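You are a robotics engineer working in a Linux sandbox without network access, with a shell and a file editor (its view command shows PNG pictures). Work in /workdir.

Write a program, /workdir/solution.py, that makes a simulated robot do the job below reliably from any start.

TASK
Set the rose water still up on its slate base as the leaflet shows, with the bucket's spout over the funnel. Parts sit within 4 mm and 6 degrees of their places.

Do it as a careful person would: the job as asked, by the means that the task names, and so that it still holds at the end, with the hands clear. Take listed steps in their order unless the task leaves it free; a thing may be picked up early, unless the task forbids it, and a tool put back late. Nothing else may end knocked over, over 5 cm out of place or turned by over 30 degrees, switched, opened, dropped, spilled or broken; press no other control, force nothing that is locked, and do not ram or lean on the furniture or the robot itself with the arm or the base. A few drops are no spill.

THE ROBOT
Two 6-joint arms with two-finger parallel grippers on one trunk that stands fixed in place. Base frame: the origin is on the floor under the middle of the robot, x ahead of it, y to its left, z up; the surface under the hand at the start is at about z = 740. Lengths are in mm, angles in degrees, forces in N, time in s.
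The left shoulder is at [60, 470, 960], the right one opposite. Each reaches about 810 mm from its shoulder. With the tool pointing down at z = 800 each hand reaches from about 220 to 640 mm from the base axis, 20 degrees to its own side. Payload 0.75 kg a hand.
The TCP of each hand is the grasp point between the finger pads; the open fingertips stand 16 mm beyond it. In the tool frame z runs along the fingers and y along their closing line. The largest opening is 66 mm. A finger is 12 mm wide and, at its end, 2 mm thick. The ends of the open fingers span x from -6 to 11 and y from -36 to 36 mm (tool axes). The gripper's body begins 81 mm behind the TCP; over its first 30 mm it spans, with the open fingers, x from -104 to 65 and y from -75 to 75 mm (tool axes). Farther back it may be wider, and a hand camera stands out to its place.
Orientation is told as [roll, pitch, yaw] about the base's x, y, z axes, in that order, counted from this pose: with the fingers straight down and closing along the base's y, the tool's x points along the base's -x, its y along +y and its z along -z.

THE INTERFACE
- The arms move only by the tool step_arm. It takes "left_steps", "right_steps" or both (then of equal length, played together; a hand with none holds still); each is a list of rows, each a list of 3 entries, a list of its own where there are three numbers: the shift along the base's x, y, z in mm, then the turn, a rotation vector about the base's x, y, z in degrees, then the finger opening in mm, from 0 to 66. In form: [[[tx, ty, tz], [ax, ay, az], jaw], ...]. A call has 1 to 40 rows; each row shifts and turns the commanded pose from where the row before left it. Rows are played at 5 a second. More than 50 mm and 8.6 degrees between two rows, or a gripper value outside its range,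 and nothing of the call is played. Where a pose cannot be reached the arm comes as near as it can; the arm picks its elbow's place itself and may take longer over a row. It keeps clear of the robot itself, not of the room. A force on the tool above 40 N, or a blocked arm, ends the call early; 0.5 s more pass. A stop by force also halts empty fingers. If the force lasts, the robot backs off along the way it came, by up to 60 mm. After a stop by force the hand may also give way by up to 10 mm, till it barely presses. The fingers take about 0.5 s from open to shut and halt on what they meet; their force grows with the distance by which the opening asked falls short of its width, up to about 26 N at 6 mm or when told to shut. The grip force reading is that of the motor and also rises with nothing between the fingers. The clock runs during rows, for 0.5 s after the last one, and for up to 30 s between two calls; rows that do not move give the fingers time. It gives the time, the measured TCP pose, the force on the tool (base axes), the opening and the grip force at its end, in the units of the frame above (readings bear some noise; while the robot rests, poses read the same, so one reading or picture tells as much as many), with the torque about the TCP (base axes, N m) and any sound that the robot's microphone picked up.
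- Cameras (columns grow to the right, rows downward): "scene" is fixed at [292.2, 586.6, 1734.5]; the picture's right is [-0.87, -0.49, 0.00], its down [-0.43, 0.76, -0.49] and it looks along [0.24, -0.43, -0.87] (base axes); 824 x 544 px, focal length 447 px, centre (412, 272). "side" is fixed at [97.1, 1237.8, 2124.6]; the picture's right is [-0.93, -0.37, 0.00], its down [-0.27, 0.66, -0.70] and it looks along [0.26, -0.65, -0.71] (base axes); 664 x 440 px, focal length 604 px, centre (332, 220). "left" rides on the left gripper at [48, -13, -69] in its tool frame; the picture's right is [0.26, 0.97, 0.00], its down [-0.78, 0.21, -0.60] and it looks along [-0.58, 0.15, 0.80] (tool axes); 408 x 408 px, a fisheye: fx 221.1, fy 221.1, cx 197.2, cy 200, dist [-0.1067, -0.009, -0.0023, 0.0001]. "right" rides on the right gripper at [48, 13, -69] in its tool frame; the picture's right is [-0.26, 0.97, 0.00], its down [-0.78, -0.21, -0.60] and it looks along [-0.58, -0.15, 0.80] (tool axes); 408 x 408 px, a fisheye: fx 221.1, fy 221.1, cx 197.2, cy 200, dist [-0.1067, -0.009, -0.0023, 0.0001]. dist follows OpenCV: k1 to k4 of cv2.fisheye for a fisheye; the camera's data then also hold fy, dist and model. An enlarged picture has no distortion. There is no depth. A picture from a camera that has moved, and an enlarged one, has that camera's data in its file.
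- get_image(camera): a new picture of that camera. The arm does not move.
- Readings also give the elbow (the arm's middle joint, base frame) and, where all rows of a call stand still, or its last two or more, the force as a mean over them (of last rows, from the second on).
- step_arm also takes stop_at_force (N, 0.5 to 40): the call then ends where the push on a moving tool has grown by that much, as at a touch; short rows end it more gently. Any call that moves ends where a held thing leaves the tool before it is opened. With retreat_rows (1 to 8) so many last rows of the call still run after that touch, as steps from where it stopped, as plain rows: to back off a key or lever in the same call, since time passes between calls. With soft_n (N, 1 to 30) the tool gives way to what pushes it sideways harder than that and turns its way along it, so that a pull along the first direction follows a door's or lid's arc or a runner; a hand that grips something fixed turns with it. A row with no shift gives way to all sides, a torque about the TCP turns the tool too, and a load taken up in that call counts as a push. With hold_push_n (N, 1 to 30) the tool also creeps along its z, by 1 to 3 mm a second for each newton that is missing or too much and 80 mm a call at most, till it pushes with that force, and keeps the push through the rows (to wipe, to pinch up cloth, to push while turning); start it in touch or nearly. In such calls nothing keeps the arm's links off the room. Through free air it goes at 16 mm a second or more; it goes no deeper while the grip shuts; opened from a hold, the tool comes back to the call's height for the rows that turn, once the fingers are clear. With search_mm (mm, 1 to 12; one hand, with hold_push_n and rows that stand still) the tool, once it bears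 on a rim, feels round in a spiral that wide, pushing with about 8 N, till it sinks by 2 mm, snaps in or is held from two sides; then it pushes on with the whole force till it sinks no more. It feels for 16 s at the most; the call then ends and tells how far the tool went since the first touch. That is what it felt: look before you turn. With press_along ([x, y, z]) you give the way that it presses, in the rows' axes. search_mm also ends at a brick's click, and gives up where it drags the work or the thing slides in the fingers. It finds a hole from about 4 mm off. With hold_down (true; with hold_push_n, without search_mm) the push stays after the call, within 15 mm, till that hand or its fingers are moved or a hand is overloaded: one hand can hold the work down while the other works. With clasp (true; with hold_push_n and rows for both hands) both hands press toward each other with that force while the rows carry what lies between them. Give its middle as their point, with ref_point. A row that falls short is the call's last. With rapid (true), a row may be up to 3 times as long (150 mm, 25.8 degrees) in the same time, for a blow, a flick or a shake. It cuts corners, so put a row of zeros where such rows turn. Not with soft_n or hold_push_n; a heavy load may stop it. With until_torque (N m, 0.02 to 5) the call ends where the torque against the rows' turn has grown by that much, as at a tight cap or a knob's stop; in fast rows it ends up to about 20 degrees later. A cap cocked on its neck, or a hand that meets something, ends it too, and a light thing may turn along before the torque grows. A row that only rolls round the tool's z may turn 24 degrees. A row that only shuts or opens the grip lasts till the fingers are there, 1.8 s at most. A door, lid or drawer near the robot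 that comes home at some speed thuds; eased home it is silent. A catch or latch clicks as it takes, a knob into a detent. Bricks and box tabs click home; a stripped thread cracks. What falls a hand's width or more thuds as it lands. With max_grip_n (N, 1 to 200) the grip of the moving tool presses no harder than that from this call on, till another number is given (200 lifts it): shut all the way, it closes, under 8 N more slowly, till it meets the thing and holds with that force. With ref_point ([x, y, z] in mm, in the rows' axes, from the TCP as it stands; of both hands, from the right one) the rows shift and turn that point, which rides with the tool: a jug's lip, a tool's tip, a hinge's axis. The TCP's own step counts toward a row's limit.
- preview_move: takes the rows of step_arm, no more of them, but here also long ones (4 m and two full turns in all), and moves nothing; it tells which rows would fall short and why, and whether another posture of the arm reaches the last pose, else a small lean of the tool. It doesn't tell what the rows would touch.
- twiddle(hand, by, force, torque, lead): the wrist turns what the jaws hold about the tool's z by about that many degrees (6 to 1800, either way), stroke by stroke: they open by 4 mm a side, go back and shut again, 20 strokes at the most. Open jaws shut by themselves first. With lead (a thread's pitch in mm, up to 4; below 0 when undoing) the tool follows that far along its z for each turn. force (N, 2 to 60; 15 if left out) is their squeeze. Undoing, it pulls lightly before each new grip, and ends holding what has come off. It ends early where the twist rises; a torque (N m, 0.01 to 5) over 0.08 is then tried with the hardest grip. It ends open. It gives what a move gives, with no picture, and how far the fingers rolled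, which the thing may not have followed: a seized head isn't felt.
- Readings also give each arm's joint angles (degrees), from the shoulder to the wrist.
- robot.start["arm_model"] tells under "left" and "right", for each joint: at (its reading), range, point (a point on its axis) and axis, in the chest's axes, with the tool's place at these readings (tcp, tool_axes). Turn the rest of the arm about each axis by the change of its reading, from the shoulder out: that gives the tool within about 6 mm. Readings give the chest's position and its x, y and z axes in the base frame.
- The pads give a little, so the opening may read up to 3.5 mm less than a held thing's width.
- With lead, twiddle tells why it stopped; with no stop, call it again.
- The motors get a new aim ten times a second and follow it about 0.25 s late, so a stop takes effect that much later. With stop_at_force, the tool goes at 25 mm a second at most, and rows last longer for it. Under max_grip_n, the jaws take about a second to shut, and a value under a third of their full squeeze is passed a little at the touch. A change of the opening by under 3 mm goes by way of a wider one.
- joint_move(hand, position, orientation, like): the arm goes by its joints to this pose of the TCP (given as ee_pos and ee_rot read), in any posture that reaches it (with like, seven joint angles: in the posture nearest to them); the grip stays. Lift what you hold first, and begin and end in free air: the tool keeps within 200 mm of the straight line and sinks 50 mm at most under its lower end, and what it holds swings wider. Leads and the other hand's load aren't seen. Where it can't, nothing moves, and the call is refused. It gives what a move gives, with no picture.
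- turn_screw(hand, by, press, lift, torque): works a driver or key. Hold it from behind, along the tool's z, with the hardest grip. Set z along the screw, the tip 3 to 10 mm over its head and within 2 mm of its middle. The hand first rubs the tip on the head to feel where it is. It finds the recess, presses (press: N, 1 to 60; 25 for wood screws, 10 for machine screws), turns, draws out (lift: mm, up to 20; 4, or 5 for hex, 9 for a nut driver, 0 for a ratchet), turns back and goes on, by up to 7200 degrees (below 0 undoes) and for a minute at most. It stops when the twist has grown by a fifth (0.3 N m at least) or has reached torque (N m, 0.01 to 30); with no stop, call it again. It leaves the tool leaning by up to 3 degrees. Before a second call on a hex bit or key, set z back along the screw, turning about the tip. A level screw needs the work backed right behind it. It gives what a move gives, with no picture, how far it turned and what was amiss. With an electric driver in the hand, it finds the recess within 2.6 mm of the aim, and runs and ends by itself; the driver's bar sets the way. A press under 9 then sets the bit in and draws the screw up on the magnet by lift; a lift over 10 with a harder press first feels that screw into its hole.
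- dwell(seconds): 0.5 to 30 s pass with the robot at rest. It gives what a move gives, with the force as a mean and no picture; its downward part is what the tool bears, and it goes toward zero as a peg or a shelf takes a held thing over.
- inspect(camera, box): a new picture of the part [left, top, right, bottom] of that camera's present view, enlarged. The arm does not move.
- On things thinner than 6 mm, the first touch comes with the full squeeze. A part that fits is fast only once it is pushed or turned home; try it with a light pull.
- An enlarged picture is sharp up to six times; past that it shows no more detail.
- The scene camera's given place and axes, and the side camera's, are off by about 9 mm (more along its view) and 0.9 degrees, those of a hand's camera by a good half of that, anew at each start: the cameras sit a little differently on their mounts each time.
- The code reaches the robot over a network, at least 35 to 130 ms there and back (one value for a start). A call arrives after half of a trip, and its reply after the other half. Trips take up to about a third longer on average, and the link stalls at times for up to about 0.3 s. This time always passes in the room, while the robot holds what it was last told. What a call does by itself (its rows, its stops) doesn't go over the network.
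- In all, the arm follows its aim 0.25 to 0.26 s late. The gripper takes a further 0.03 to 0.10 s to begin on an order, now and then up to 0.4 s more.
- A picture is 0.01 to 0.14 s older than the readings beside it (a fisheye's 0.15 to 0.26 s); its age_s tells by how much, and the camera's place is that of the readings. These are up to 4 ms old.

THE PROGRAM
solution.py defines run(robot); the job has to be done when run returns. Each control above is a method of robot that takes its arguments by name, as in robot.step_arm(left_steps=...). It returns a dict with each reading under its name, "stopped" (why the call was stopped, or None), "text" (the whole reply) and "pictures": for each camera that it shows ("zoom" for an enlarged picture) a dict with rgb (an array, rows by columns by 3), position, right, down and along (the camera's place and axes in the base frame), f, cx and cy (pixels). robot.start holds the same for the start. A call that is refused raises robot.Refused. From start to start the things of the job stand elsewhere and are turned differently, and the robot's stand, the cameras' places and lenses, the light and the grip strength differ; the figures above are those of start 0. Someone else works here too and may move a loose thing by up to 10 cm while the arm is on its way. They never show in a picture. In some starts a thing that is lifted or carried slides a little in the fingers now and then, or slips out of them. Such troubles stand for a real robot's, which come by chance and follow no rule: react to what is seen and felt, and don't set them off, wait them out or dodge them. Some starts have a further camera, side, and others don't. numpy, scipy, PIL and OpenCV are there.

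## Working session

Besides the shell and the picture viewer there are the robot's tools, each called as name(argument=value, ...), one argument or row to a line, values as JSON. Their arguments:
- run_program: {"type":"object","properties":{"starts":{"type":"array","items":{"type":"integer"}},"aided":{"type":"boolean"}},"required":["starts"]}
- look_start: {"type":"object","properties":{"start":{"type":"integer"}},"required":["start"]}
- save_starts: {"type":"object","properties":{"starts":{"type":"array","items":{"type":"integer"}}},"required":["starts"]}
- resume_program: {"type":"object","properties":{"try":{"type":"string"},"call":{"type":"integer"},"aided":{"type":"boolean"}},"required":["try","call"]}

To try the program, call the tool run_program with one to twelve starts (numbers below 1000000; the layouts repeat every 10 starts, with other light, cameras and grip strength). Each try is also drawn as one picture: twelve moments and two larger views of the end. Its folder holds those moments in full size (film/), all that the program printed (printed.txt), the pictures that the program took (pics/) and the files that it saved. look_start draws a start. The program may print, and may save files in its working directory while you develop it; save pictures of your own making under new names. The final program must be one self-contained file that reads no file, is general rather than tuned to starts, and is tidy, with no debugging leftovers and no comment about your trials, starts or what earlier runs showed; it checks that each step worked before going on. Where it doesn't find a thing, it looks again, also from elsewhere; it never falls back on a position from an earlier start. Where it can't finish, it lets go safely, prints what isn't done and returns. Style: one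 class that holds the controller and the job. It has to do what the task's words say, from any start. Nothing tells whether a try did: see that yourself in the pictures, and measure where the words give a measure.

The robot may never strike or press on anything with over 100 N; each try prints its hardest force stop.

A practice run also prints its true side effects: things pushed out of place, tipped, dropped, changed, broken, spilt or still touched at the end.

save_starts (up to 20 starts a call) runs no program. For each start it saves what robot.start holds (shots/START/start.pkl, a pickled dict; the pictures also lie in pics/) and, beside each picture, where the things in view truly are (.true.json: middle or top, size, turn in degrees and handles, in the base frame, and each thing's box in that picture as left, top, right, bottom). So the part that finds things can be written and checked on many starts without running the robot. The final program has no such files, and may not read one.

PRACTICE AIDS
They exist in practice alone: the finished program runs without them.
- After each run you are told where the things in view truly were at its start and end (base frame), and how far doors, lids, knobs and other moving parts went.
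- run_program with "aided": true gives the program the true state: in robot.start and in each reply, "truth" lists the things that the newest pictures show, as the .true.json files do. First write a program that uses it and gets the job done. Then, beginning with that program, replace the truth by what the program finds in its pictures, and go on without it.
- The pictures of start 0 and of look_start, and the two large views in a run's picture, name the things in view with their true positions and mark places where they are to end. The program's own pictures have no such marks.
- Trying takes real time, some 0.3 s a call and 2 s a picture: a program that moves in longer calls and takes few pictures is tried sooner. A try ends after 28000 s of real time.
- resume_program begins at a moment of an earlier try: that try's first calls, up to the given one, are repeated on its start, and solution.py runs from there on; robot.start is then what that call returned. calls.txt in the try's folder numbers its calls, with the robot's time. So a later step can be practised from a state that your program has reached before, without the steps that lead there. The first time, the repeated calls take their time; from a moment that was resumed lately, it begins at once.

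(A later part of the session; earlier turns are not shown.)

run_program(
  starts=[10,11,12,13,14,15,16,17,18,19,22,27],
)

```text
start 10: the program ran to its end; ended at 37 s after 52 calls; force stops 0; side effects: none; picture: runs/007_start10/film.png
truly, at the start (base frame, mm): slate still base middle [510.0, -20.0, 757.0], turned -90.0 degrees; spirit burner middle [366.0, 314.0, 761.0], turned 114.0 degrees; brass wick holder middle [391.0, 88.0, 753.0], turned 150.0 degrees; black pot stand middle [506.0, 487.0, 768.0], turned 179.0 degrees; copper pot middle [527.0, 209.0, 788.0], turned -71.0 degrees; sieve plate middle [625.0, 261.0, 760.0], turned -4.0 degrees; copper column middle [446.0, 367.0, 785.0], turned -76.0 degrees; rose petal basket middle [604.0, 353.0, 778.0], turned 134.0 degrees; onion dome middle [635.0, 62.0, 771.0], turned -4.0 degrees; rose water bottle middle [579.0, -359.0, 795.0], turned 155.0 degrees; drip funnel middle [618.0, -244.0, 770.0], turned -120.0 degrees; wooden pillar middle [616.0, -510.0, 808.0], turned -138.0 degrees; cooling bucket middle [498.0, -234.0, 790.0], turned 25.0 degrees; cooling coil middle [678.0, -70.0, 786.0], turned 141.0 degrees; arched steam pipe middle [472.0, -403.0, 773.0], turned 102.0 degrees; boiler parts board middle [471.0, 294.0, 748.0], turned -90.0 degrees
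truly, at the end (base frame, mm): slate still base middle [510.0, -20.0, 757.0], turned -90.0 degrees; spirit burner middle [366.0, 314.0, 761.0], turned 114.0 degrees; brass wick holder middle [391.0, 88.0, 753.0], turned 150.0 degrees; black pot stand middle [506.0, 487.0, 768.0], turned 179.0 degrees; copper pot middle [527.0, 209.0, 788.0], turned -71.0 degrees; sieve plate middle [625.0, 261.0, 760.0], turned -4.0 degrees; copper column middle [446.0, 367.0, 785.0], turned -76.0 degrees; rose petal basket middle [604.0, 353.0, 778.0], turned 134.0 degrees; onion dome middle [635.0, 62.0, 771.0], turned -4.0 degrees; rose water bottle middle [579.0, -359.0, 795.0], turned 155.0 degrees; drip funnel middle [618.0, -244.0, 770.0], turned -120.0 degrees; wooden pillar middle [616.0, -510.0, 808.0], turned -138.0 degrees; cooling bucket middle [498.0, -234.0, 790.0], turned 25.0 degrees; cooling coil middle [678.0, -70.0, 786.0], turned 141.0 degrees; arched steam pipe middle [472.0, -403.0, 773.0], turned 102.0 degrees; cooler parts board middle [490.0, -335.0, 752.0], turned -90.0 degrees
t: 1.8
left_ee_pos: [331.2, 468.6, 1075.9]
left_ee_rot: [0.0, -9.1, 0.0]
left_ft_force: [2.0, -0.7, 1.1]
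left_ft_torque: [-0.01, -0.03, 0.08]
left_grip_width: 66.1
left_gripper_force: 0.0
left_joint a
t: 3.7
left_ee_pos: [330.8, 468.6, 1075.6]
left_ee_rot: [0.0, -9.0, -0.1]
left_ft_force: [2.4, -0.8, 0.6]
left_ft_torque: [0.0, -0.06, 0.05]
left_grip_width: 66.1
left_gripper_force: 0.1
left_joint an
wall 87.35841369628906 pic 1.525649535028558 move 1.8368901525224959

start 11: the program ran to its end; ended at 35 s after 54 calls; force stops 0; side effects: none; picture: runs/007_start11/film.png
truly, at the start (base frame, mm): slate still base middle [654.0, -107.0, 757.0], turned -6.0 degrees; spirit burner middle [505.0, 17.0, 752.0], turned 65.0 degrees; brass wick holder middle [355.0, 283.0, 762.0], turned 48.0 degrees; black pot stand middle [362.0, 435.0, 768.0], turned 126.0 degrees; copper pot middle [388.0, 3.0, 779.0], turned -19.0 degrees; sieve plate middle [453.0, 230.0, 762.0], turned -90.0 degrees; copper column middle [498.0, 460.0, 766.0], turned -1.0 degrees; rose petal basket middle [622.0, 62.0, 769.0], turned -111.0 degrees; onion dome middle [690.0, 349.0, 764.0], turned 112.0 degrees; rose water bottle middle [410.0, -359.0, 795.0], turned 128.0 degrees; drip funnel middle [703.0, -313.0, 761.0], turned 69.0 degrees; wooden pillar middle [772.0, -396.0, 808.0], turned -139.0 degrees; cooling bucket middle [523.0, -327.0, 790.0], turned -21.0 degrees; cooling coil middle [317.0, -374.0, 786.0], turned 104.0 degrees; arched steam pipe middle [417.0, -491.0, 768.0], turned 129.0 degrees; boiler parts board middle [490.0, 245.0, 748.0], turned -90.0 degrees
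truly, at the end (base frame, mm): slate still base middle [654.0, -107.0, 757.0], turned -6.0 degrees; spirit burner middle [505.0, 17.0, 752.0], turned 65.0 degrees; brass wick holder middle [355.0, 283.0, 762.0], turned 48.0 degrees; black pot stand middle [362.0, 435.0, 768.0], turned 126.0 degrees; copper pot middle [388.0, 3.0, 779.0], turned -19.0 degrees; sieve plate middle [453.0, 230.0, 762.0], turned -90.0 degrees; copper column middle [498.0, 460.0, 766.0], turned -1.0 degrees; rose petal basket middle [622.0, 62.0, 769.0], turned -111.0 degrees; onion dome middle [690.0, 349.0, 764.0], turned 112.0 degrees; rose water bottle middle [410.0, -359.0, 795.0], turned 128.0 degrees; drip funnel middle [703.0, -313.0, 761.0], turned 69.0 degrees; wooden pillar middle [772.0, -396.0, 808.0], turned -139.0 degrees; cooling bucket middle [523.0, -327.0, 790.0], turned -21.0 degrees; cooling coil middle [317.0, -374.0, 786.0], turned 104.0 degrees; arched steam pipe middle [417.0, -491.0, 768.0], turned 129.0 degrees; cooler parts board middle [490.0, -385.0, 752.0], turned -90.0 degrees
t: 1.8
left_ee_pos: [331.0, 468.5, 1075.6]
left_ee_rot: [0.0, -8.9, 0.0]
left_ft_force: [2.7, -0.7, 2.6]
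left_ft_torque: [-0.04, 0.05, 0.02]
left_grip_width: 66.0
left_gripper_force: 0.2
left_joint an
t: 3.5
left_ee_pos: [330.3, 468.4, 1075.1]
left_ee_rot: [0.0, -8.8, 0.0]
left_ft_force: [2.6, -0.5, 1.7]
left_ft_torque: [-0.04, 0.06, 0.04]
left_grip_width: 66.0
left_gripper_force: 0.1
left_joint an
wall 87.93026304244995 pic 1.4884022712707519 move 1.764228071485247

start 12: the program ran to its end; ended at 35 s after 53 calls; force stops 0; side effects: none; picture: runs/007_start12/film.png
truly, at the start (base frame, mm): slate still base middle [537.0, -17.0, 757.0], turned 85.0 degrees; spirit burner middle [355.0, -149.0, 752.0], turned 59.0 degrees; brass wick holder middle [607.0, 277.0, 753.0], turned -34.0 degrees; black pot stand middle [284.0, 412.0, 773.0], turned 30.0 degrees; copper pot middle [425.0, 230.0, 788.0], turned -90.0 degrees; sieve plate middle [306.0, 120.0, 753.0], turned -49.0 degrees; copper column middle [581.0, 459.0, 776.0], turned 148.0 degrees; rose petal basket middle [379.0, 436.0, 774.0], turned -164.0 degrees; onion dome middle [639.0, 208.0, 769.0], turned -76.0 degrees; rose water bottle middle [433.0, -340.0, 795.0], turned 12.0 degrees; drip funnel middle [304.0, -291.0, 770.0], turned -115.0 degrees; wooden pillar middle [579.0, -393.0, 817.0], turned 150.0 degrees; cooling bucket middle [313.0, -529.0, 764.0], turned -172.0 degrees; cooling coil middle [567.0, -511.0, 786.0], turned 112.0 degrees; arched steam pipe middle [367.0, -2.0, 764.0], turned -144.0 degrees; cooler parts board middle [444.0, -323.0, 752.0], turned -90.0 degrees
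truly, at the end (base frame, mm): slate still base middle [537.0, -17.0, 757.0], turned 85.0 degrees; spirit burner middle [355.0, -149.0, 752.0], turned 59.0 degrees; brass wick holder middle [607.0, 277.0, 753.0], turned -34.0 degrees; black pot stand middle [284.0, 412.0, 773.0], turned 30.0 degrees; copper pot middle [425.0, 230.0, 788.0], turned -90.0 degrees; sieve plate middle [306.0, 120.0, 753.0], turned -49.0 degrees; copper column middle [581.0, 459.0, 776.0], turned 148.0 degrees; rose petal basket middle [379.0, 436.0, 774.0], turned -164.0 degrees; onion dome middle [639.0, 208.0, 769.0], turned -76.0 degrees; rose water bottle middle [433.0, -340.0, 795.0], turned 12.0 degrees; drip funnel middle [304.0, -291.0, 770.0], turned -115.0 degrees; wooden pillar middle [579.0, -393.0, 817.0], turned 150.0 degrees; cooling bucket middle [313.0, -529.0, 764.0], turned -172.0 degrees; cooling coil middle [567.0, -511.0, 786.0], turned 112.0 degrees; arched steam pipe middle [367.0, -2.0, 764.0], turned -144.0 degrees; cooler parts board middle [444.0, -323.0, 752.0], turned -90.0 degrees
t: 1.8
left_ee_pos: [331.0, 468.9, 1075.4]
left_ee_rot: [0.1, -8.9, -0.2]
left_ft_force: [3.3, -0.8, 2.2]
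left_ft_torque: [0.04, 0.03, 0.07]
left_grip_width: 66.1
left_gripper_force: 0.0
left_joint an
t: 3.4
left_ee_pos: [330.7, 468.7, 1075.1]
left_ee_rot: [0.0, -8.9, -0.3]
left_ft_force: [2.6, -1.0, 2.2]
left_ft_torque: [-0.01, 0.03, 0.03]
left_grip_width: 66.1
left_gripper_force: 0.0
left_joint a
wall 90.22915005683899 pic 1.555236321229201 move 1.8613320759364538

start 13: the program ran to its end; ended at 34 s after 52 calls; force stops 0; side effects: none; picture: runs/007_start13/film.png
truly, at the start (base frame, mm): slate still base middle [513.0, -120.0, 757.0], turned -89.0 degrees; spirit burner middle [399.0, -165.0, 752.0], turned 167.0 degrees; brass wick holder middle [432.0, 212.0, 762.0], turned -114.0 degrees; black pot stand middle [400.0, 340.0, 775.0], turned -112.0 degrees; copper pot middle [451.0, 108.0, 788.0], turned -94.0 degrees; sieve plate middle [382.0, -42.0, 753.0], turned -56.0 degrees; copper column middle [547.0, 419.0, 766.0], turned 177.0 degrees; rose petal basket middle [584.0, 156.0, 778.0], turned 80.0 degrees; onion dome middle [492.0, 208.0, 780.0], turned -5.0 degrees; rose water bottle middle [743.0, -533.0, 786.0], turned 180.0 degrees; drip funnel middle [354.0, -346.0, 770.0], turned -73.0 degrees; wooden pillar middle [593.0, -629.0, 764.0], turned -7.0 degrees; cooling bucket middle [419.0, -542.0, 792.0], turned 141.0 degrees; cooling coil middle [374.0, -243.0, 786.0], turned 157.0 degrees; arched steam pipe middle [733.0, -263.0, 764.0], turned -130.0 degrees; boiler parts board middle [501.0, 203.0, 748.0], turned -91.0 degrees
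truly, at the end (base frame, mm): slate still base middle [513.0, -120.0, 757.0], turned -89.0 degrees; spirit burner middle [399.0, -165.0, 752.0], turned 167.0 degrees; brass wick holder middle [432.0, 212.0, 762.0], turned -114.0 degrees; black pot stand middle [400.0, 340.0, 775.0], turned -112.0 degrees; copper pot middle [451.0, 108.0, 788.0], turned -94.0 degrees; sieve plate middle [382.0, -42.0, 753.0], turned -56.0 degrees; copper column middle [547.0, 419.0, 766.0], turned 177.0 degrees; rose petal basket middle [584.0, 156.0, 778.0], turned 80.0 degrees; onion dome middle [492.0, 208.0, 780.0], turned -5.0 degrees; rose water bottle middle [743.0, -533.0, 786.0], turned 180.0 degrees; drip funnel middle [354.0, -346.0, 770.0], turned -73.0 degrees; wooden pillar middle [593.0, -629.0, 764.0], turned -7.0 degrees; cooling bucket middle [419.0, -542.0, 792.0], turned 141.0 degrees; cooling coil middle [374.0, -243.0, 786.0], turned 157.0 degrees; arched steam pipe middle [733.0, -263.0, 764.0], turned -130.0 degrees; cooler parts board middle [479.0, -437.0, 752.0], turned -88.0 degrees
t: 2.1
left_ee_pos: [330.9, 469.5, 1076.5]
left_ee_rot: [-0.2, -9.0, 0.2]
left_ft_force: [2.3, -0.2, 2.4]
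left_ft_torque: [0.05, 0.01, 0.01]
left_grip_width: 66.1
left_gripper_force: 0.1
left_joint an
t: 3.6
left_ee_pos: [330.8, 469.4, 1076.1]
left_ee_rot: [-0.2, -8.9, 0.2]
left_ft_force: [2.8, -0.5, 1.8]
left_ft_torque: [0.04, 0.03, 0.02]
left_grip_width: 66.1
left_gripper_force: 0.1
left_joint an
wall 77.44558906555176 pic 1.2968330822492902 move 1.7647900070462907

start 14: the program ran to its end; ended at 35 s after 52 calls; force stops 0; side effects: none; picture: runs/007_start14/film.png
truly, at the start (base frame, mm): slate still base middle [510.0, -70.0, 757.0], turned -90.0 degrees; spirit burner middle [663.0, -89.0, 752.0], turned -23.0 degrees; brass wick holder middle [428.0, 112.0, 753.0], turned -100.0 degrees; black pot stand middle [331.0, 305.0, 774.0], turned -36.0 degrees; copper pot middle [504.0, 261.0, 788.0], turned 27.0 degrees; sieve plate middle [383.0, 60.0, 753.0], turned -9.0 degrees; copper column middle [493.0, 365.0, 785.0], turned 81.0 degrees; rose petal basket middle [376.0, 459.0, 769.0], turned -95.0 degrees; onion dome middle [617.0, 267.0, 780.0], turned -41.0 degrees; rose water bottle middle [453.0, -265.0, 795.0], turned -62.0 degrees; drip funnel middle [471.0, -381.0, 770.0], turned -116.0 degrees; wooden pillar middle [624.0, -596.0, 764.0], turned -1.0 degrees; cooling bucket middle [712.0, -288.0, 764.0], turned 70.0 degrees; cooling coil middle [349.0, -34.0, 786.0], turned 91.0 degrees; arched steam pipe middle [406.0, -108.0, 764.0], turned -98.0 degrees; cooler parts board middle [490.0, -385.0, 752.0], turned -90.0 degrees
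truly, at the end (base frame, mm): slate still base middle [510.0, -70.0, 757.0], turned -90.0 degrees; spirit burner middle [663.0, -89.0, 752.0], turned -23.0 degrees; brass wick holder middle [428.0, 112.0, 753.0], turned -100.0 degrees; black pot stand middle [331.0, 305.0, 774.0], turned -36.0 degrees; copper pot middle [504.0, 261.0, 788.0], turned 27.0 degrees; sieve plate middle [383.0, 60.0, 753.0], turned -9.0 degrees; copper column middle [493.0, 365.0, 785.0], turned 81.0 degrees; rose petal basket middle [376.0, 459.0, 769.0], turned -95.0 degrees; onion dome middle [617.0, 267.0, 780.0], turned -41.0 degrees; rose water bottle middle [453.0, -265.0, 795.0], turned -62.0 degrees; drip funnel middle [471.0, -381.0, 770.0], turned -116.0 degrees; wooden pillar middle [624.0, -596.0, 764.0], turned -1.0 degrees; cooling bucket middle [712.0, -288.0, 764.0], turned 70.0 degrees; cooling coil middle [349.0, -34.0, 786.0], turned 91.0 degrees; arched steam pipe middle [406.0, -108.0, 764.0], turned -98.0 degrees; cooler parts board middle [490.0, -385.0, 752.0], turned -90.0 degrees
t: 1.8
left_ee_pos: [331.1, 468.5, 1075.5]
left_ee_rot: [0.0, -8.8, -0.1]
left_ft_force: [3.0, -0.3, 2.5]
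left_ft_torque: [0.0, 0.0, 0.07]
left_grip_width: 66.1
left_gripper_force: 0.0
left_joint angl
t: 3.4
left_ee_pos: [330.5, 468.5, 1075.0]
left_ee_rot: [0.0, -8.8, -0.2]
left_ft_force: [2.8, -1.2, 0.8]
left_ft_torque: [0.02, 0.06, 0.04]
left_grip_width: 66.1
left_gripper_force: 0.0
left_joint an
wall 84.49365830421448 pic 1.4922748427642019 move 1.743725299835205

start 15: the program ran to its end; ended at 34 s after 52 calls; force stops 0; side effects: none; picture: runs/007_start15/film.png
truly, at the start (base frame, mm): slate still base middle [450.0, -104.0, 757.0], turned 3.0 degrees; spirit burner middle [343.0, 241.0, 761.0], turned 29.0 degrees; brass wick holder middle [351.0, 362.0, 748.0], turned -68.0 degrees; black pot stand middle [560.0, 151.0, 777.0], turned -65.0 degrees; copper pot middle [425.0, 130.0, 788.0], turned -90.0 degrees; sieve plate middle [477.0, 277.0, 762.0], turned 0.0 degrees; copper column middle [416.0, 427.0, 776.0], turned 115.0 degrees; rose petal basket middle [369.0, 20.0, 769.0], turned -63.0 degrees; onion dome middle [517.0, 34.0, 771.0], turned -6.0 degrees; rose water bottle middle [523.0, -502.0, 795.0], turned 60.0 degrees; drip funnel middle [624.0, -633.0, 761.0], turned 39.0 degrees; wooden pillar middle [370.0, -642.0, 808.0], turned 123.0 degrees; cooling bucket middle [338.0, -424.0, 790.0], turned 54.0 degrees; cooling coil middle [472.0, -245.0, 786.0], turned 121.0 degrees; arched steam pipe middle [329.0, -243.0, 764.0], turned -39.0 degrees; boiler parts board middle [440.0, 195.0, 748.0], turned -90.0 degrees
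truly, at the end (base frame, mm): slate still base middle [450.0, -104.0, 757.0], turned 3.0 degrees; spirit burner middle [343.0, 241.0, 761.0], turned 29.0 degrees; brass wick holder middle [351.0, 362.0, 748.0], turned -68.0 degrees; black pot stand middle [560.0, 151.0, 777.0], turned -65.0 degrees; copper pot middle [425.0, 130.0, 788.0], turned -90.0 degrees; sieve plate middle [477.0, 277.0, 762.0], turned 0.0 degrees; copper column middle [416.0, 427.0, 776.0], turned 115.0 degrees; rose petal basket middle [369.0, 20.0, 769.0], turned -63.0 degrees; onion dome middle [517.0, 34.0, 771.0], turned -6.0 degrees; rose water bottle middle [523.0, -502.0, 795.0], turned 60.0 degrees; drip funnel middle [624.0, -633.0, 761.0], turned 39.0 degrees; wooden pillar middle [370.0, -642.0, 808.0], turned 123.0 degrees; cooling bucket middle [338.0, -424.0, 790.0], turned 54.0 degrees; cooling coil middle [472.0, -245.0, 786.0], turned 121.0 degrees; arched steam pipe middle [329.0, -243.0, 764.0], turned -39.0 degrees; cooler parts board middle [440.0, -435.0, 752.0], turned -90.0 degrees
t: 1.8
left_ee_pos: [331.3, 469.3, 1076.4]
left_ee_rot: [0.0, -8.9, 0.1]
left_ft_force: [4.1, -0.9, 2.8]
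left_ft_torque: [0.08, 0.01, 0.02]
left_grip_width: 65.9
left_gripper_force: 0.1
left_joint ang
t: 3.4
left_ee_pos: [330.8, 469.3, 1075.8]
left_ee_rot: [0.0, -9.0, 0.0]
left_ft_force: [3.0, 0.1, 2.2]
left_ft_torque: [-0.01, 0.05, 0.02]
left_grip_width: 65.9
left_gripper_force: 0.0
left_joint ang
wall 84.86439633369446 pic 1.4945580331902755 move 1.760957087789263

start 16: the program ran to its end; ended at 36 s after 52 calls; force stops 0; side effects: none; picture: runs/007_start16/film.png
truly, at the start (base frame, mm): slate still base middle [583.0, -78.0, 757.0], turned 173.0 degrees; spirit burner middle [555.0, 208.0, 761.0], turned 158.0 degrees; brass wick holder middle [310.0, 66.0, 753.0], turned 124.0 degrees; black pot stand middle [479.0, 487.0, 768.0], turned 60.0 degrees; copper pot middle [524.0, 353.0, 788.0], turned -73.0 degrees; sieve plate middle [307.0, 482.0, 753.0], turned 29.0 degrees; copper column middle [503.0, 52.0, 776.0], turned -11.0 degrees; rose petal basket middle [329.0, 335.0, 778.0], turned 13.0 degrees; onion dome middle [580.0, 61.0, 771.0], turned -3.0 degrees; rose water bottle middle [333.0, -113.0, 786.0], turned -47.0 degrees; drip funnel middle [306.0, -458.0, 753.0], turned 108.0 degrees; wooden pillar middle [637.0, -265.0, 808.0], turned -57.0 degrees; cooling bucket middle [443.0, -217.0, 790.0], turned -2.0 degrees; cooling coil middle [665.0, -375.0, 786.0], turned 80.0 degrees; arched steam pipe middle [318.0, -317.0, 768.0], turned -37.0 degrees; boiler parts board middle [440.0, 295.0, 748.0], turned -90.0 degrees
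truly, at the end (base frame, mm): slate still base middle [583.0, -78.0, 757.0], turned 173.0 degrees; spirit burner middle [555.0, 208.0, 761.0], turned 158.0 degrees; brass wick holder middle [310.0, 66.0, 753.0], turned 124.0 degrees; black pot stand middle [479.0, 487.0, 768.0], turned 60.0 degrees; copper pot middle [524.0, 353.0, 788.0], turned -73.0 degrees; sieve plate middle [307.0, 482.0, 753.0], turned 29.0 degrees; copper column middle [503.0, 52.0, 776.0], turned -11.0 degrees; rose petal basket middle [329.0, 335.0, 778.0], turned 13.0 degrees; onion dome middle [580.0, 61.0, 771.0], turned -3.0 degrees; rose water bottle middle [333.0, -113.0, 786.0], turned -47.0 degrees; drip funnel middle [306.0, -458.0, 753.0], turned 108.0 degrees; wooden pillar middle [637.0, -265.0, 808.0], turned -57.0 degrees; cooling bucket middle [443.0, -217.0, 790.0], turned -2.0 degrees; cooling coil middle [665.0, -375.0, 786.0], turned 80.0 degrees; arched steam pipe middle [318.0, -317.0, 768.0], turned -37.0 degrees; cooler parts board middle [434.0, -322.0, 752.0], turned -91.0 degrees
t: 1.8
left_ee_pos: [330.7, 469.2, 1076.0]
left_ee_rot: [-0.1, -9.0, 0.0]
left_ft_force: [2.8, -0.7, 2.6]
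left_ft_torque: [0.05, 0.08, 0.05]
left_grip_width: 66.0
left_gripper_force: 0.0
left_joint an
t: 3.8
left_ee_pos: [330.5, 469.0, 1075.8]
left_ee_rot: [-0.2, -9.0, 0.0]
left_ft_force: [2.8, -0.5, 1.7]
left_ft_torque: [0.01, 0.03, 0.01]
left_grip_width: 66.0
left_gripper_force: 0.1
left_joint an
wall 76.60229325294495 pic 1.3105050262651945 move 1.6676859174455916

start 17: the program ran to its end; ended at 37 s after 52 calls; force stops 0; side effects: none; picture: runs/007_start17/film.png
truly, at the start (base frame, mm): slate still base middle [488.0, -5.0, 757.0], turned -13.0 degrees; spirit burner middle [467.0, 375.0, 761.0], turned -5.0 degrees; brass wick holder middle [495.0, 449.0, 753.0], turned -69.0 degrees; black pot stand middle [593.0, 282.0, 777.0], turned 71.0 degrees; copper pot middle [443.0, 167.0, 788.0], turned -177.0 degrees; sieve plate middle [536.0, 151.0, 762.0], turned -137.0 degrees; copper column middle [615.0, 170.0, 785.0], turned 100.0 degrees; rose petal basket middle [518.0, 301.0, 778.0], turned -87.0 degrees; onion dome middle [621.0, 479.0, 771.0], turned -113.0 degrees; rose water bottle middle [316.0, -286.0, 786.0], turned -86.0 degrees; drip funnel middle [368.0, -160.0, 761.0], turned -83.0 degrees; wooden pillar middle [692.0, -174.0, 808.0], turned -167.0 degrees; cooling bucket middle [606.0, -435.0, 790.0], turned -169.0 degrees; cooling coil middle [490.0, -165.0, 786.0], turned 118.0 degrees; arched steam pipe middle [420.0, -275.0, 768.0], turned 98.0 degrees; boiler parts board middle [489.0, 276.0, 748.0], turned -94.0 degrees
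truly, at the end (base frame, mm): slate still base middle [488.0, -5.0, 757.0], turned -13.0 degrees; spirit burner middle [467.0, 375.0, 761.0], turned -5.0 degrees; brass wick holder middle [495.0, 449.0, 753.0], turned -69.0 degrees; black pot stand middle [593.0, 282.0, 777.0], turned 71.0 degrees; copper pot middle [443.0, 167.0, 788.0], turned -177.0 degrees; sieve plate middle [536.0, 151.0, 762.0], turned -137.0 degrees; copper column middle [615.0, 170.0, 785.0], turned 100.0 degrees; rose petal basket middle [518.0, 301.0, 778.0], turned -87.0 degrees; onion dome middle [621.0, 479.0, 771.0], turned -113.0 degrees; rose water bottle middle [316.0, -286.0, 786.0], turned -86.0 degrees; drip funnel middle [368.0, -160.0, 761.0], turned -83.0 degrees; wooden pillar middle [692.0, -174.0, 808.0], turned -167.0 degrees; cooling bucket middle [606.0, -435.0, 790.0], turned -169.0 degrees; cooling coil middle [490.0, -165.0, 786.0], turned 118.0 degrees; arched steam pipe middle [420.0, -275.0, 768.0], turned 98.0 degrees; cooler parts board middle [494.0, -352.0, 752.0], turned -91.0 degrees
t: 1.8
left_ee_pos: [331.0, 468.5, 1075.7]
left_ee_rot: [-0.1, -8.9, -0.2]
left_ft_force: [3.3, -0.6, 1.2]
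left_ft_torque: [0.03, 0.07, 0.04]
left_grip_width: 65.9
left_gripper_force: 0.0
left_joint a
t: 3.6
left_ee_pos: [330.8, 468.5, 1075.4]
left_ee_rot: [-0.1, -8.8, -0.2]
left_ft_force: [3.2, -1.3, 2.1]
left_ft_torque: [0.03, 0.02, 0.09]
left_grip_width: 65.9
left_gripper_force: 0.0
left_joint a
wall 81.50170159339905 pic 1.407086127682736 move 1.7595843587602888

start 18: the program ran to its end; ended at 38 s after 52 calls; force stops 0; side effects: none; picture: runs/007_start18/film.png
truly, at the start (base frame, mm): slate still base middle [641.0, 129.0, 757.0], turned -1.0 degrees; spirit burner middle [358.0, 401.0, 761.0], turned -105.0 degrees; brass wick holder middle [671.0, 393.0, 753.0], turned 1.0 degrees; black pot stand middle [328.0, 523.0, 774.0], turned -117.0 degrees; copper pot middle [318.0, 292.0, 782.0], turned 0.0 degrees; sieve plate middle [392.0, 189.0, 753.0], turned 133.0 degrees; copper column middle [476.0, 417.0, 785.0], turned -18.0 degrees; rose petal basket middle [490.0, 266.0, 769.0], turned -169.0 degrees; onion dome middle [464.0, 576.0, 780.0], turned -156.0 degrees; rose water bottle middle [478.0, -393.0, 786.0], turned -13.0 degrees; drip funnel middle [501.0, -271.0, 770.0], turned -156.0 degrees; wooden pillar middle [702.0, -389.0, 808.0], turned 33.0 degrees; cooling bucket middle [616.0, -105.0, 790.0], turned 51.0 degrees; cooling coil middle [634.0, 10.0, 786.0], turned -145.0 degrees; arched steam pipe middle [411.0, -133.0, 773.0], turned -23.0 degrees; cooler parts board middle [473.0, -174.0, 752.0], turned -90.0 degrees
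truly, at the end (base frame, mm): slate still base middle [641.0, 129.0, 757.0], turned -1.0 degrees; spirit burner middle [358.0, 401.0, 761.0], turned -105.0 degrees; brass wick holder middle [671.0, 393.0, 753.0], turned 1.0 degrees; black pot stand middle [328.0, 523.0, 774.0], turned -117.0 degrees; copper pot middle [318.0, 292.0, 782.0], turned 0.0 degrees; sieve plate middle [392.0, 189.0, 753.0], turned 133.0 degrees; copper column middle [476.0, 417.0, 785.0], turned -18.0 degrees; rose petal basket middle [490.0, 266.0, 769.0], turned -169.0 degrees; onion dome middle [464.0, 576.0, 780.0], turned -156.0 degrees; rose water bottle middle [478.0, -393.0, 786.0], turned -13.0 degrees; drip funnel middle [501.0, -271.0, 770.0], turned -156.0 degrees; wooden pillar middle [702.0, -389.0, 808.0], turned 33.0 degrees; cooling bucket middle [616.0, -105.0, 790.0], turned 51.0 degrees; cooling coil middle [634.0, 10.0, 786.0], turned -145.0 degrees; arched steam pipe middle [411.0, -133.0, 773.0], turned -23.0 degrees; boiler parts board middle [492.0, 456.0, 748.0], turned -87.0 degrees
t: 1.4
left_ee_pos: [331.9, 469.0, 1075.3]
left_ee_rot: [0.0, -9.2, 0.0]
left_ft_force: [3.7, -0.4, 0.6]
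left_ft_torque: [0.01, -0.02, 0.07]
left_grip_width: 66.0
left_gripper_force: 0.1
left_joint an
t: 3.5
left_ee_pos: [330.7, 468.9, 1075.6]
left_ee_rot: [0.0, -9.2, 0.0]
left_ft_force: [2.8, -1.7, 0.9]
left_ft_torque: [-0.01, -0.02, 0.02]
left_grip_width: 66.0
left_gripper_force: 0.0
left_joint a
wall 82.12414860725403 pic 1.38221149695547 move 1.8511239290237427

start 19: the program ran to its end; ended at 37 s after 53 calls; force stops 0; side effects: none; picture: runs/007_start19/film.png
truly, at the start (base frame, mm): slate still base middle [460.0, -20.0, 757.0], turned -90.0 degrees; spirit burner middle [299.0, 0.0, 752.0], turned -125.0 degrees; brass wick holder middle [289.0, 480.0, 753.0], turned 126.0 degrees; black pot stand middle [355.0, 416.0, 777.0], turned -115.0 degrees; copper pot middle [626.0, -25.0, 779.0], turned -74.0 degrees; sieve plate middle [519.0, 433.0, 759.0], turned 156.0 degrees; copper column middle [590.0, 113.0, 776.0], turned -42.0 degrees; rose petal basket middle [534.0, 271.0, 778.0], turned -40.0 degrees; onion dome middle [341.0, 98.0, 771.0], turned 73.0 degrees; rose water bottle middle [638.0, -128.0, 786.0], turned 100.0 degrees; drip funnel middle [291.0, -484.0, 761.0], turned 19.0 degrees; wooden pillar middle [427.0, -514.0, 808.0], turned -14.0 degrees; cooling bucket middle [546.0, -295.0, 790.0], turned 73.0 degrees; cooling coil middle [331.0, -125.0, 786.0], turned -10.0 degrees; arched steam pipe middle [330.0, -335.0, 768.0], turned 19.0 degrees; cooler parts board middle [440.0, -335.0, 752.0], turned -90.0 degrees
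truly, at the end (base frame, mm): slate still base middle [460.0, -20.0, 757.0], turned -90.0 degrees; spirit burner middle [299.0, 0.0, 752.0], turned -125.0 degrees; brass wick holder middle [289.0, 480.0, 753.0], turned 126.0 degrees; black pot stand middle [355.0, 416.0, 777.0], turned -115.0 degrees; copper pot middle [626.0, -25.0, 779.0], turned -74.0 degrees; sieve plate middle [519.0, 433.0, 759.0], turned 156.0 degrees; copper column middle [590.0, 113.0, 776.0], turned -42.0 degrees; rose petal basket middle [534.0, 271.0, 778.0], turned -40.0 degrees; onion dome middle [341.0, 98.0, 771.0], turned 73.0 degrees; rose water bottle middle [638.0, -128.0, 786.0], turned 100.0 degrees; drip funnel middle [291.0, -484.0, 761.0], turned 19.0 degrees; wooden pillar middle [427.0, -514.0, 808.0], turned -14.0 degrees; cooling bucket middle [546.0, -295.0, 790.0], turned 73.0 degrees; cooling coil middle [331.0, -125.0, 786.0], turned -10.0 degrees; arched steam pipe middle [330.0, -335.0, 768.0], turned 19.0 degrees; cooler parts board middle [440.0, -335.0, 752.0], turned -90.0 degrees
t: 1.8
left_ee_pos: [330.9, 469.0, 1075.6]
left_ee_rot: [0.2, -8.8, -0.1]
left_ft_force: [3.3, -0.2, 2.3]
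left_ft_torque: [0.0, 0.03, 0.02]
left_grip_width: 65.9
left_gripper_force: 0.0
left_joint ang
t: 3.4
left_ee_pos: [330.6, 469.0, 1075.2]
left_ee_rot: [0.2, -8.8, -0.2]
left_ft_force: [2.7, -1.6, 1.3]
left_ft_torque: [0.03, 0.04, 0.0]
left_grip_width: 65.9
left_gripper_force: 0.1
left_joint ang
wall 88.13100576400757 pic 1.528526782989502 move 1.7808978387287684

start 22: the program crashed; ended at 101 s after 48 calls; force stops 0; side effects: none; picture: runs/007_start22/film.png
truly, at the start (base frame, mm): slate still base middle [537.0, -17.0, 757.0], turned 85.0 degrees; spirit burner middle [355.0, -149.0, 752.0], turned 59.0 degrees; brass wick holder middle [607.0, 277.0, 753.0], turned -34.0 degrees; black pot stand middle [284.0, 412.0, 773.0], turned 30.0 degrees; copper pot middle [425.0, 230.0, 788.0], turned -90.0 degrees; sieve plate middle [306.0, 120.0, 753.0], turned -49.0 degrees; copper column middle [581.0, 459.0, 776.0], turned 148.0 degrees; rose petal basket middle [379.0, 436.0, 774.0], turned -164.0 degrees; onion dome middle [639.0, 208.0, 769.0], turned -76.0 degrees; rose water bottle middle [433.0, -340.0, 795.0], turned 12.0 degrees; drip funnel middle [304.0, -291.0, 770.0], turned -115.0 degrees; wooden pillar middle [579.0, -393.0, 817.0], turned 150.0 degrees; cooling bucket middle [313.0, -529.0, 764.0], turned -172.0 degrees; cooling coil middle [567.0, -511.0, 786.0], turned 112.0 degrees; arched steam pipe middle [367.0, -2.0, 764.0], turned -144.0 degrees; boiler parts board middle [440.0, 295.0, 748.0], turned -90.0 degrees
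truly, at the end (base frame, mm): slate still base middle [537.0, -17.0, 757.0], turned 85.0 degrees; spirit burner middle [355.0, -149.0, 752.0], turned 59.0 degrees; brass wick holder middle [607.0, 277.0, 753.0], turned -34.0 degrees; black pot stand middle [284.0, 412.0, 773.0], turned 30.0 degrees; copper pot middle [425.0, 230.0, 788.0], turned -90.0 degrees; sieve plate middle [306.0, 120.0, 753.0], turned -49.0 degrees; copper column middle [581.0, 459.0, 776.0], turned 148.0 degrees; rose petal basket middle [379.0, 436.0, 774.0], turned -164.0 degrees; onion dome middle [639.0, 208.0, 769.0], turned -76.0 degrees; rose water bottle middle [433.0, -340.0, 795.0], turned 12.0 degrees; drip funnel middle [304.0, -291.0, 770.0], turned -115.0 degrees; wooden pillar middle [579.0, -393.0, 817.0], turned 150.0 degrees; cooling bucket middle [313.0, -529.0, 764.0], turned -172.0 degrees; cooling coil middle [567.0, -511.0, 786.0], turned 112.0 degrees; arched steam pipe middle [367.0, -2.0, 764.0], turned -144.0 degrees; still leaflet middle [760.0, 274.0, 873.0], turned -92.0 degrees
t: 1.8
left_ee_pos: [331.0, 469.2, 1075.3]
left_ee_rot: [-0.1, -8.9, 0.1]
left_ft_force: [2.9, -0.4, 1.9]
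left_ft_torque: [0.04, 0.03, 0.05]
left_grip_width: 66.0
left_gripper_force: 0.1
left_joint an
t: 3.6
left_ee_pos: [330.7, 469.7, 1075.1]
left_ee_rot: [0.0, -8.8, 0.0]
left_ft_force: [3.2, 0.4, 1.0]
left_ft_torque: [-0.02, 0.0, 0.0]
left_grip_width: 66.0
left_gripper_force: 0.1
left_joint angle
Traceback (most recent call last):
  File "solution.py", line 104, in run
    q=ik(h,M,np.zeros(6));d.joint(h,fk(h,q-2),tag='pre');go(q,4,'up');a=ik(h,pose_of(d.last,h),q)-q
                                                         ~~^^^^^^^^^^
  File "solution.py", line 95, in go
    def go(q,n,tag):d.play(h,[fk(h,q)]*n,tag=tag)
                    ~~~~~~^^^^^^^^^^^^^^^^^^^^^^^
  File "solution.py", line 45, in play
    t=time.time();s.last=s.r.step_arm(**{h+'_steps':s.rows(h,poses[i:i+40])},**k)
                         ~~~~~~~~~~~~^^^^^^^^^^^^^^^^^^^^^^^^^^^^^^^^^^^^^^^^^^^^
Refused: row 1 steps farther than a row can; nothing moved

start 27: the program crashed; ended at 99 s after 48 calls; force stops 0; side effects: none; picture: runs/007_start27/film.png
truly, at the start (base frame, mm): slate still base middle [488.0, -5.0, 757.0], turned -13.0 degrees; spirit burner middle [467.0, 375.0, 761.0], turned -5.0 degrees; brass wick holder middle [495.0, 448.0, 753.0], turned -69.0 degrees; black pot stand middle [594.0, 282.0, 777.0], turned 71.0 degrees; copper pot middle [443.0, 167.0, 788.0], turned -177.0 degrees; sieve plate middle [536.0, 151.0, 762.0], turned -137.0 degrees; copper column middle [615.0, 170.0, 785.0], turned 100.0 degrees; rose petal basket middle [518.0, 300.0, 778.0], turned -87.0 degrees; onion dome middle [621.0, 479.0, 771.0], turned -113.0 degrees; rose water bottle middle [316.0, -286.0, 786.0], turned -86.0 degrees; drip funnel middle [368.0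, -160.0, 761.0], turned -83.0 degrees; wooden pillar middle [692.0, -175.0, 808.0], turned -167.0 degrees; cooling bucket middle [605.0, -435.0, 790.0], turned -169.0 degrees; cooling coil middle [490.0, -165.0, 786.0], turned 118.0 degrees; arched steam pipe middle [420.0, -275.0, 768.0], turned 98.0 degrees; cooler parts board middle [494.0, -352.0, 752.0], turned -91.0 degrees
truly, at the end (base frame, mm): slate still base middle [488.0, -5.0, 757.0], turned -13.0 degrees; spirit burner middle [467.0, 375.0, 761.0], turned -5.0 degrees; brass wick holder middle [495.0, 448.0, 753.0], turned -69.0 degrees; black pot stand middle [594.0, 282.0, 777.0], turned 71.0 degrees; copper pot middle [443.0, 167.0, 788.0], turned -177.0 degrees; sieve plate middle [536.0, 151.0, 762.0], turned -137.0 degrees; copper column middle [615.0, 170.0, 785.0], turned 100.0 degrees; rose petal basket middle [518.0, 300.0, 778.0], turned -87.0 degrees; onion dome middle [621.0, 479.0, 771.0], turned -113.0 degrees; rose water bottle middle [316.0, -286.0, 786.0], turned -86.0 degrees; drip funnel middle [368.0, -160.0, 761.0], turned -83.0 degrees; wooden pillar middle [692.0, -175.0, 808.0], turned -167.0 degrees; cooling bucket middle [605.0, -435.0, 790.0], turned -169.0 degrees; cooling coil middle [490.0, -165.0, 786.0], turned 118.0 degrees; arched steam pipe middle [420.0, -275.0, 768.0], turned 98.0 degrees; boiler parts board middle [489.0, 276.0, 748.0], turned -94.0 degrees
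t: 1.9
left_ee_pos: [331.3, 468.2, 1076.1]
left_ee_rot: [0.1, -9.0, 0.0]
left_ft_force: [2.9, -1.1, 1.3]
left_ft_torque: [0.01, 0.01, 0.04]
left_grip_width: 66.0
left_gripper_force: 0.0
left_joint ang
t: 3.6
left_ee_pos: [330.5, 468.5, 1075.8]
left_ee_rot: [0.1, -9.0, 0.0]
left_ft_force: [2.6, -0.2, 1.1]
left_ft_torque: [-0.01, 0.06, 0.02]
left_grip_width: 66.0
left_gripper_force: 0.0
left_joint an
Traceback (most recent call last):
  File "solution.py", line 104, in run
    q=ik(h,M,np.zeros(6));d.joint(h,fk(h,q-2),tag='pre');go(q,4,'up');a=ik(h,pose_of(d.last,h),q)-q
                                                         ~~^^^^^^^^^^
  File "solution.py", line 95, in go
    def go(q,n,tag):d.play(h,[fk(h,q)]*n,tag=tag)
                    ~~~~~~^^^^^^^^^^^^^^^^^^^^^^^
  File "solution.py", line 45, in play
    t=time.time();s.last=s.r.step_arm(**{h+'_steps':s.rows(h,poses[i:i+40])},**k)
                         ~~~~~~~~~~~~^^^^^^^^^^^^^^^^^^^^^^^^^^^^^^^^^^^^^^^^^^^^
Refused: row 1 steps farther than a row can; nothing moved
```

```bash
cd /workdir; ls; ls dev src view | head -100
```

```text
dev
pics
runs
shots
solution.py
src
start0
view
dev:
armfit.py
armfit2.py
boards.py
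bundle.py
cam_004_start0.pkl
cam_004_start10.pkl
cam_005_start20.pkl
camb_004_start0.pkl
camb_004_start10.pkl
camb_005_start20.pkl
camfit.py
closeups.py
exp1.py
exp2.py
exp3.py
exp4.py
f_bucket.py
f_finger.py
f_finger2.py
f_mount.py
f_pipe.py
f_slate.py
f_slate2.py
fitprof.py
fitshape.py
fp2.py
geo0.py
kin.py
lag.py
models0.py
prof0.py
tri.py
v1.py

src:
a_geometry.py

view:
a.png
b.png
c.png
c0.png
c10.png
c20.png
g0.png
g1.png
g2.png
leaf.png
p.png
prof_basket.png
prof_burner.png
s.png
```

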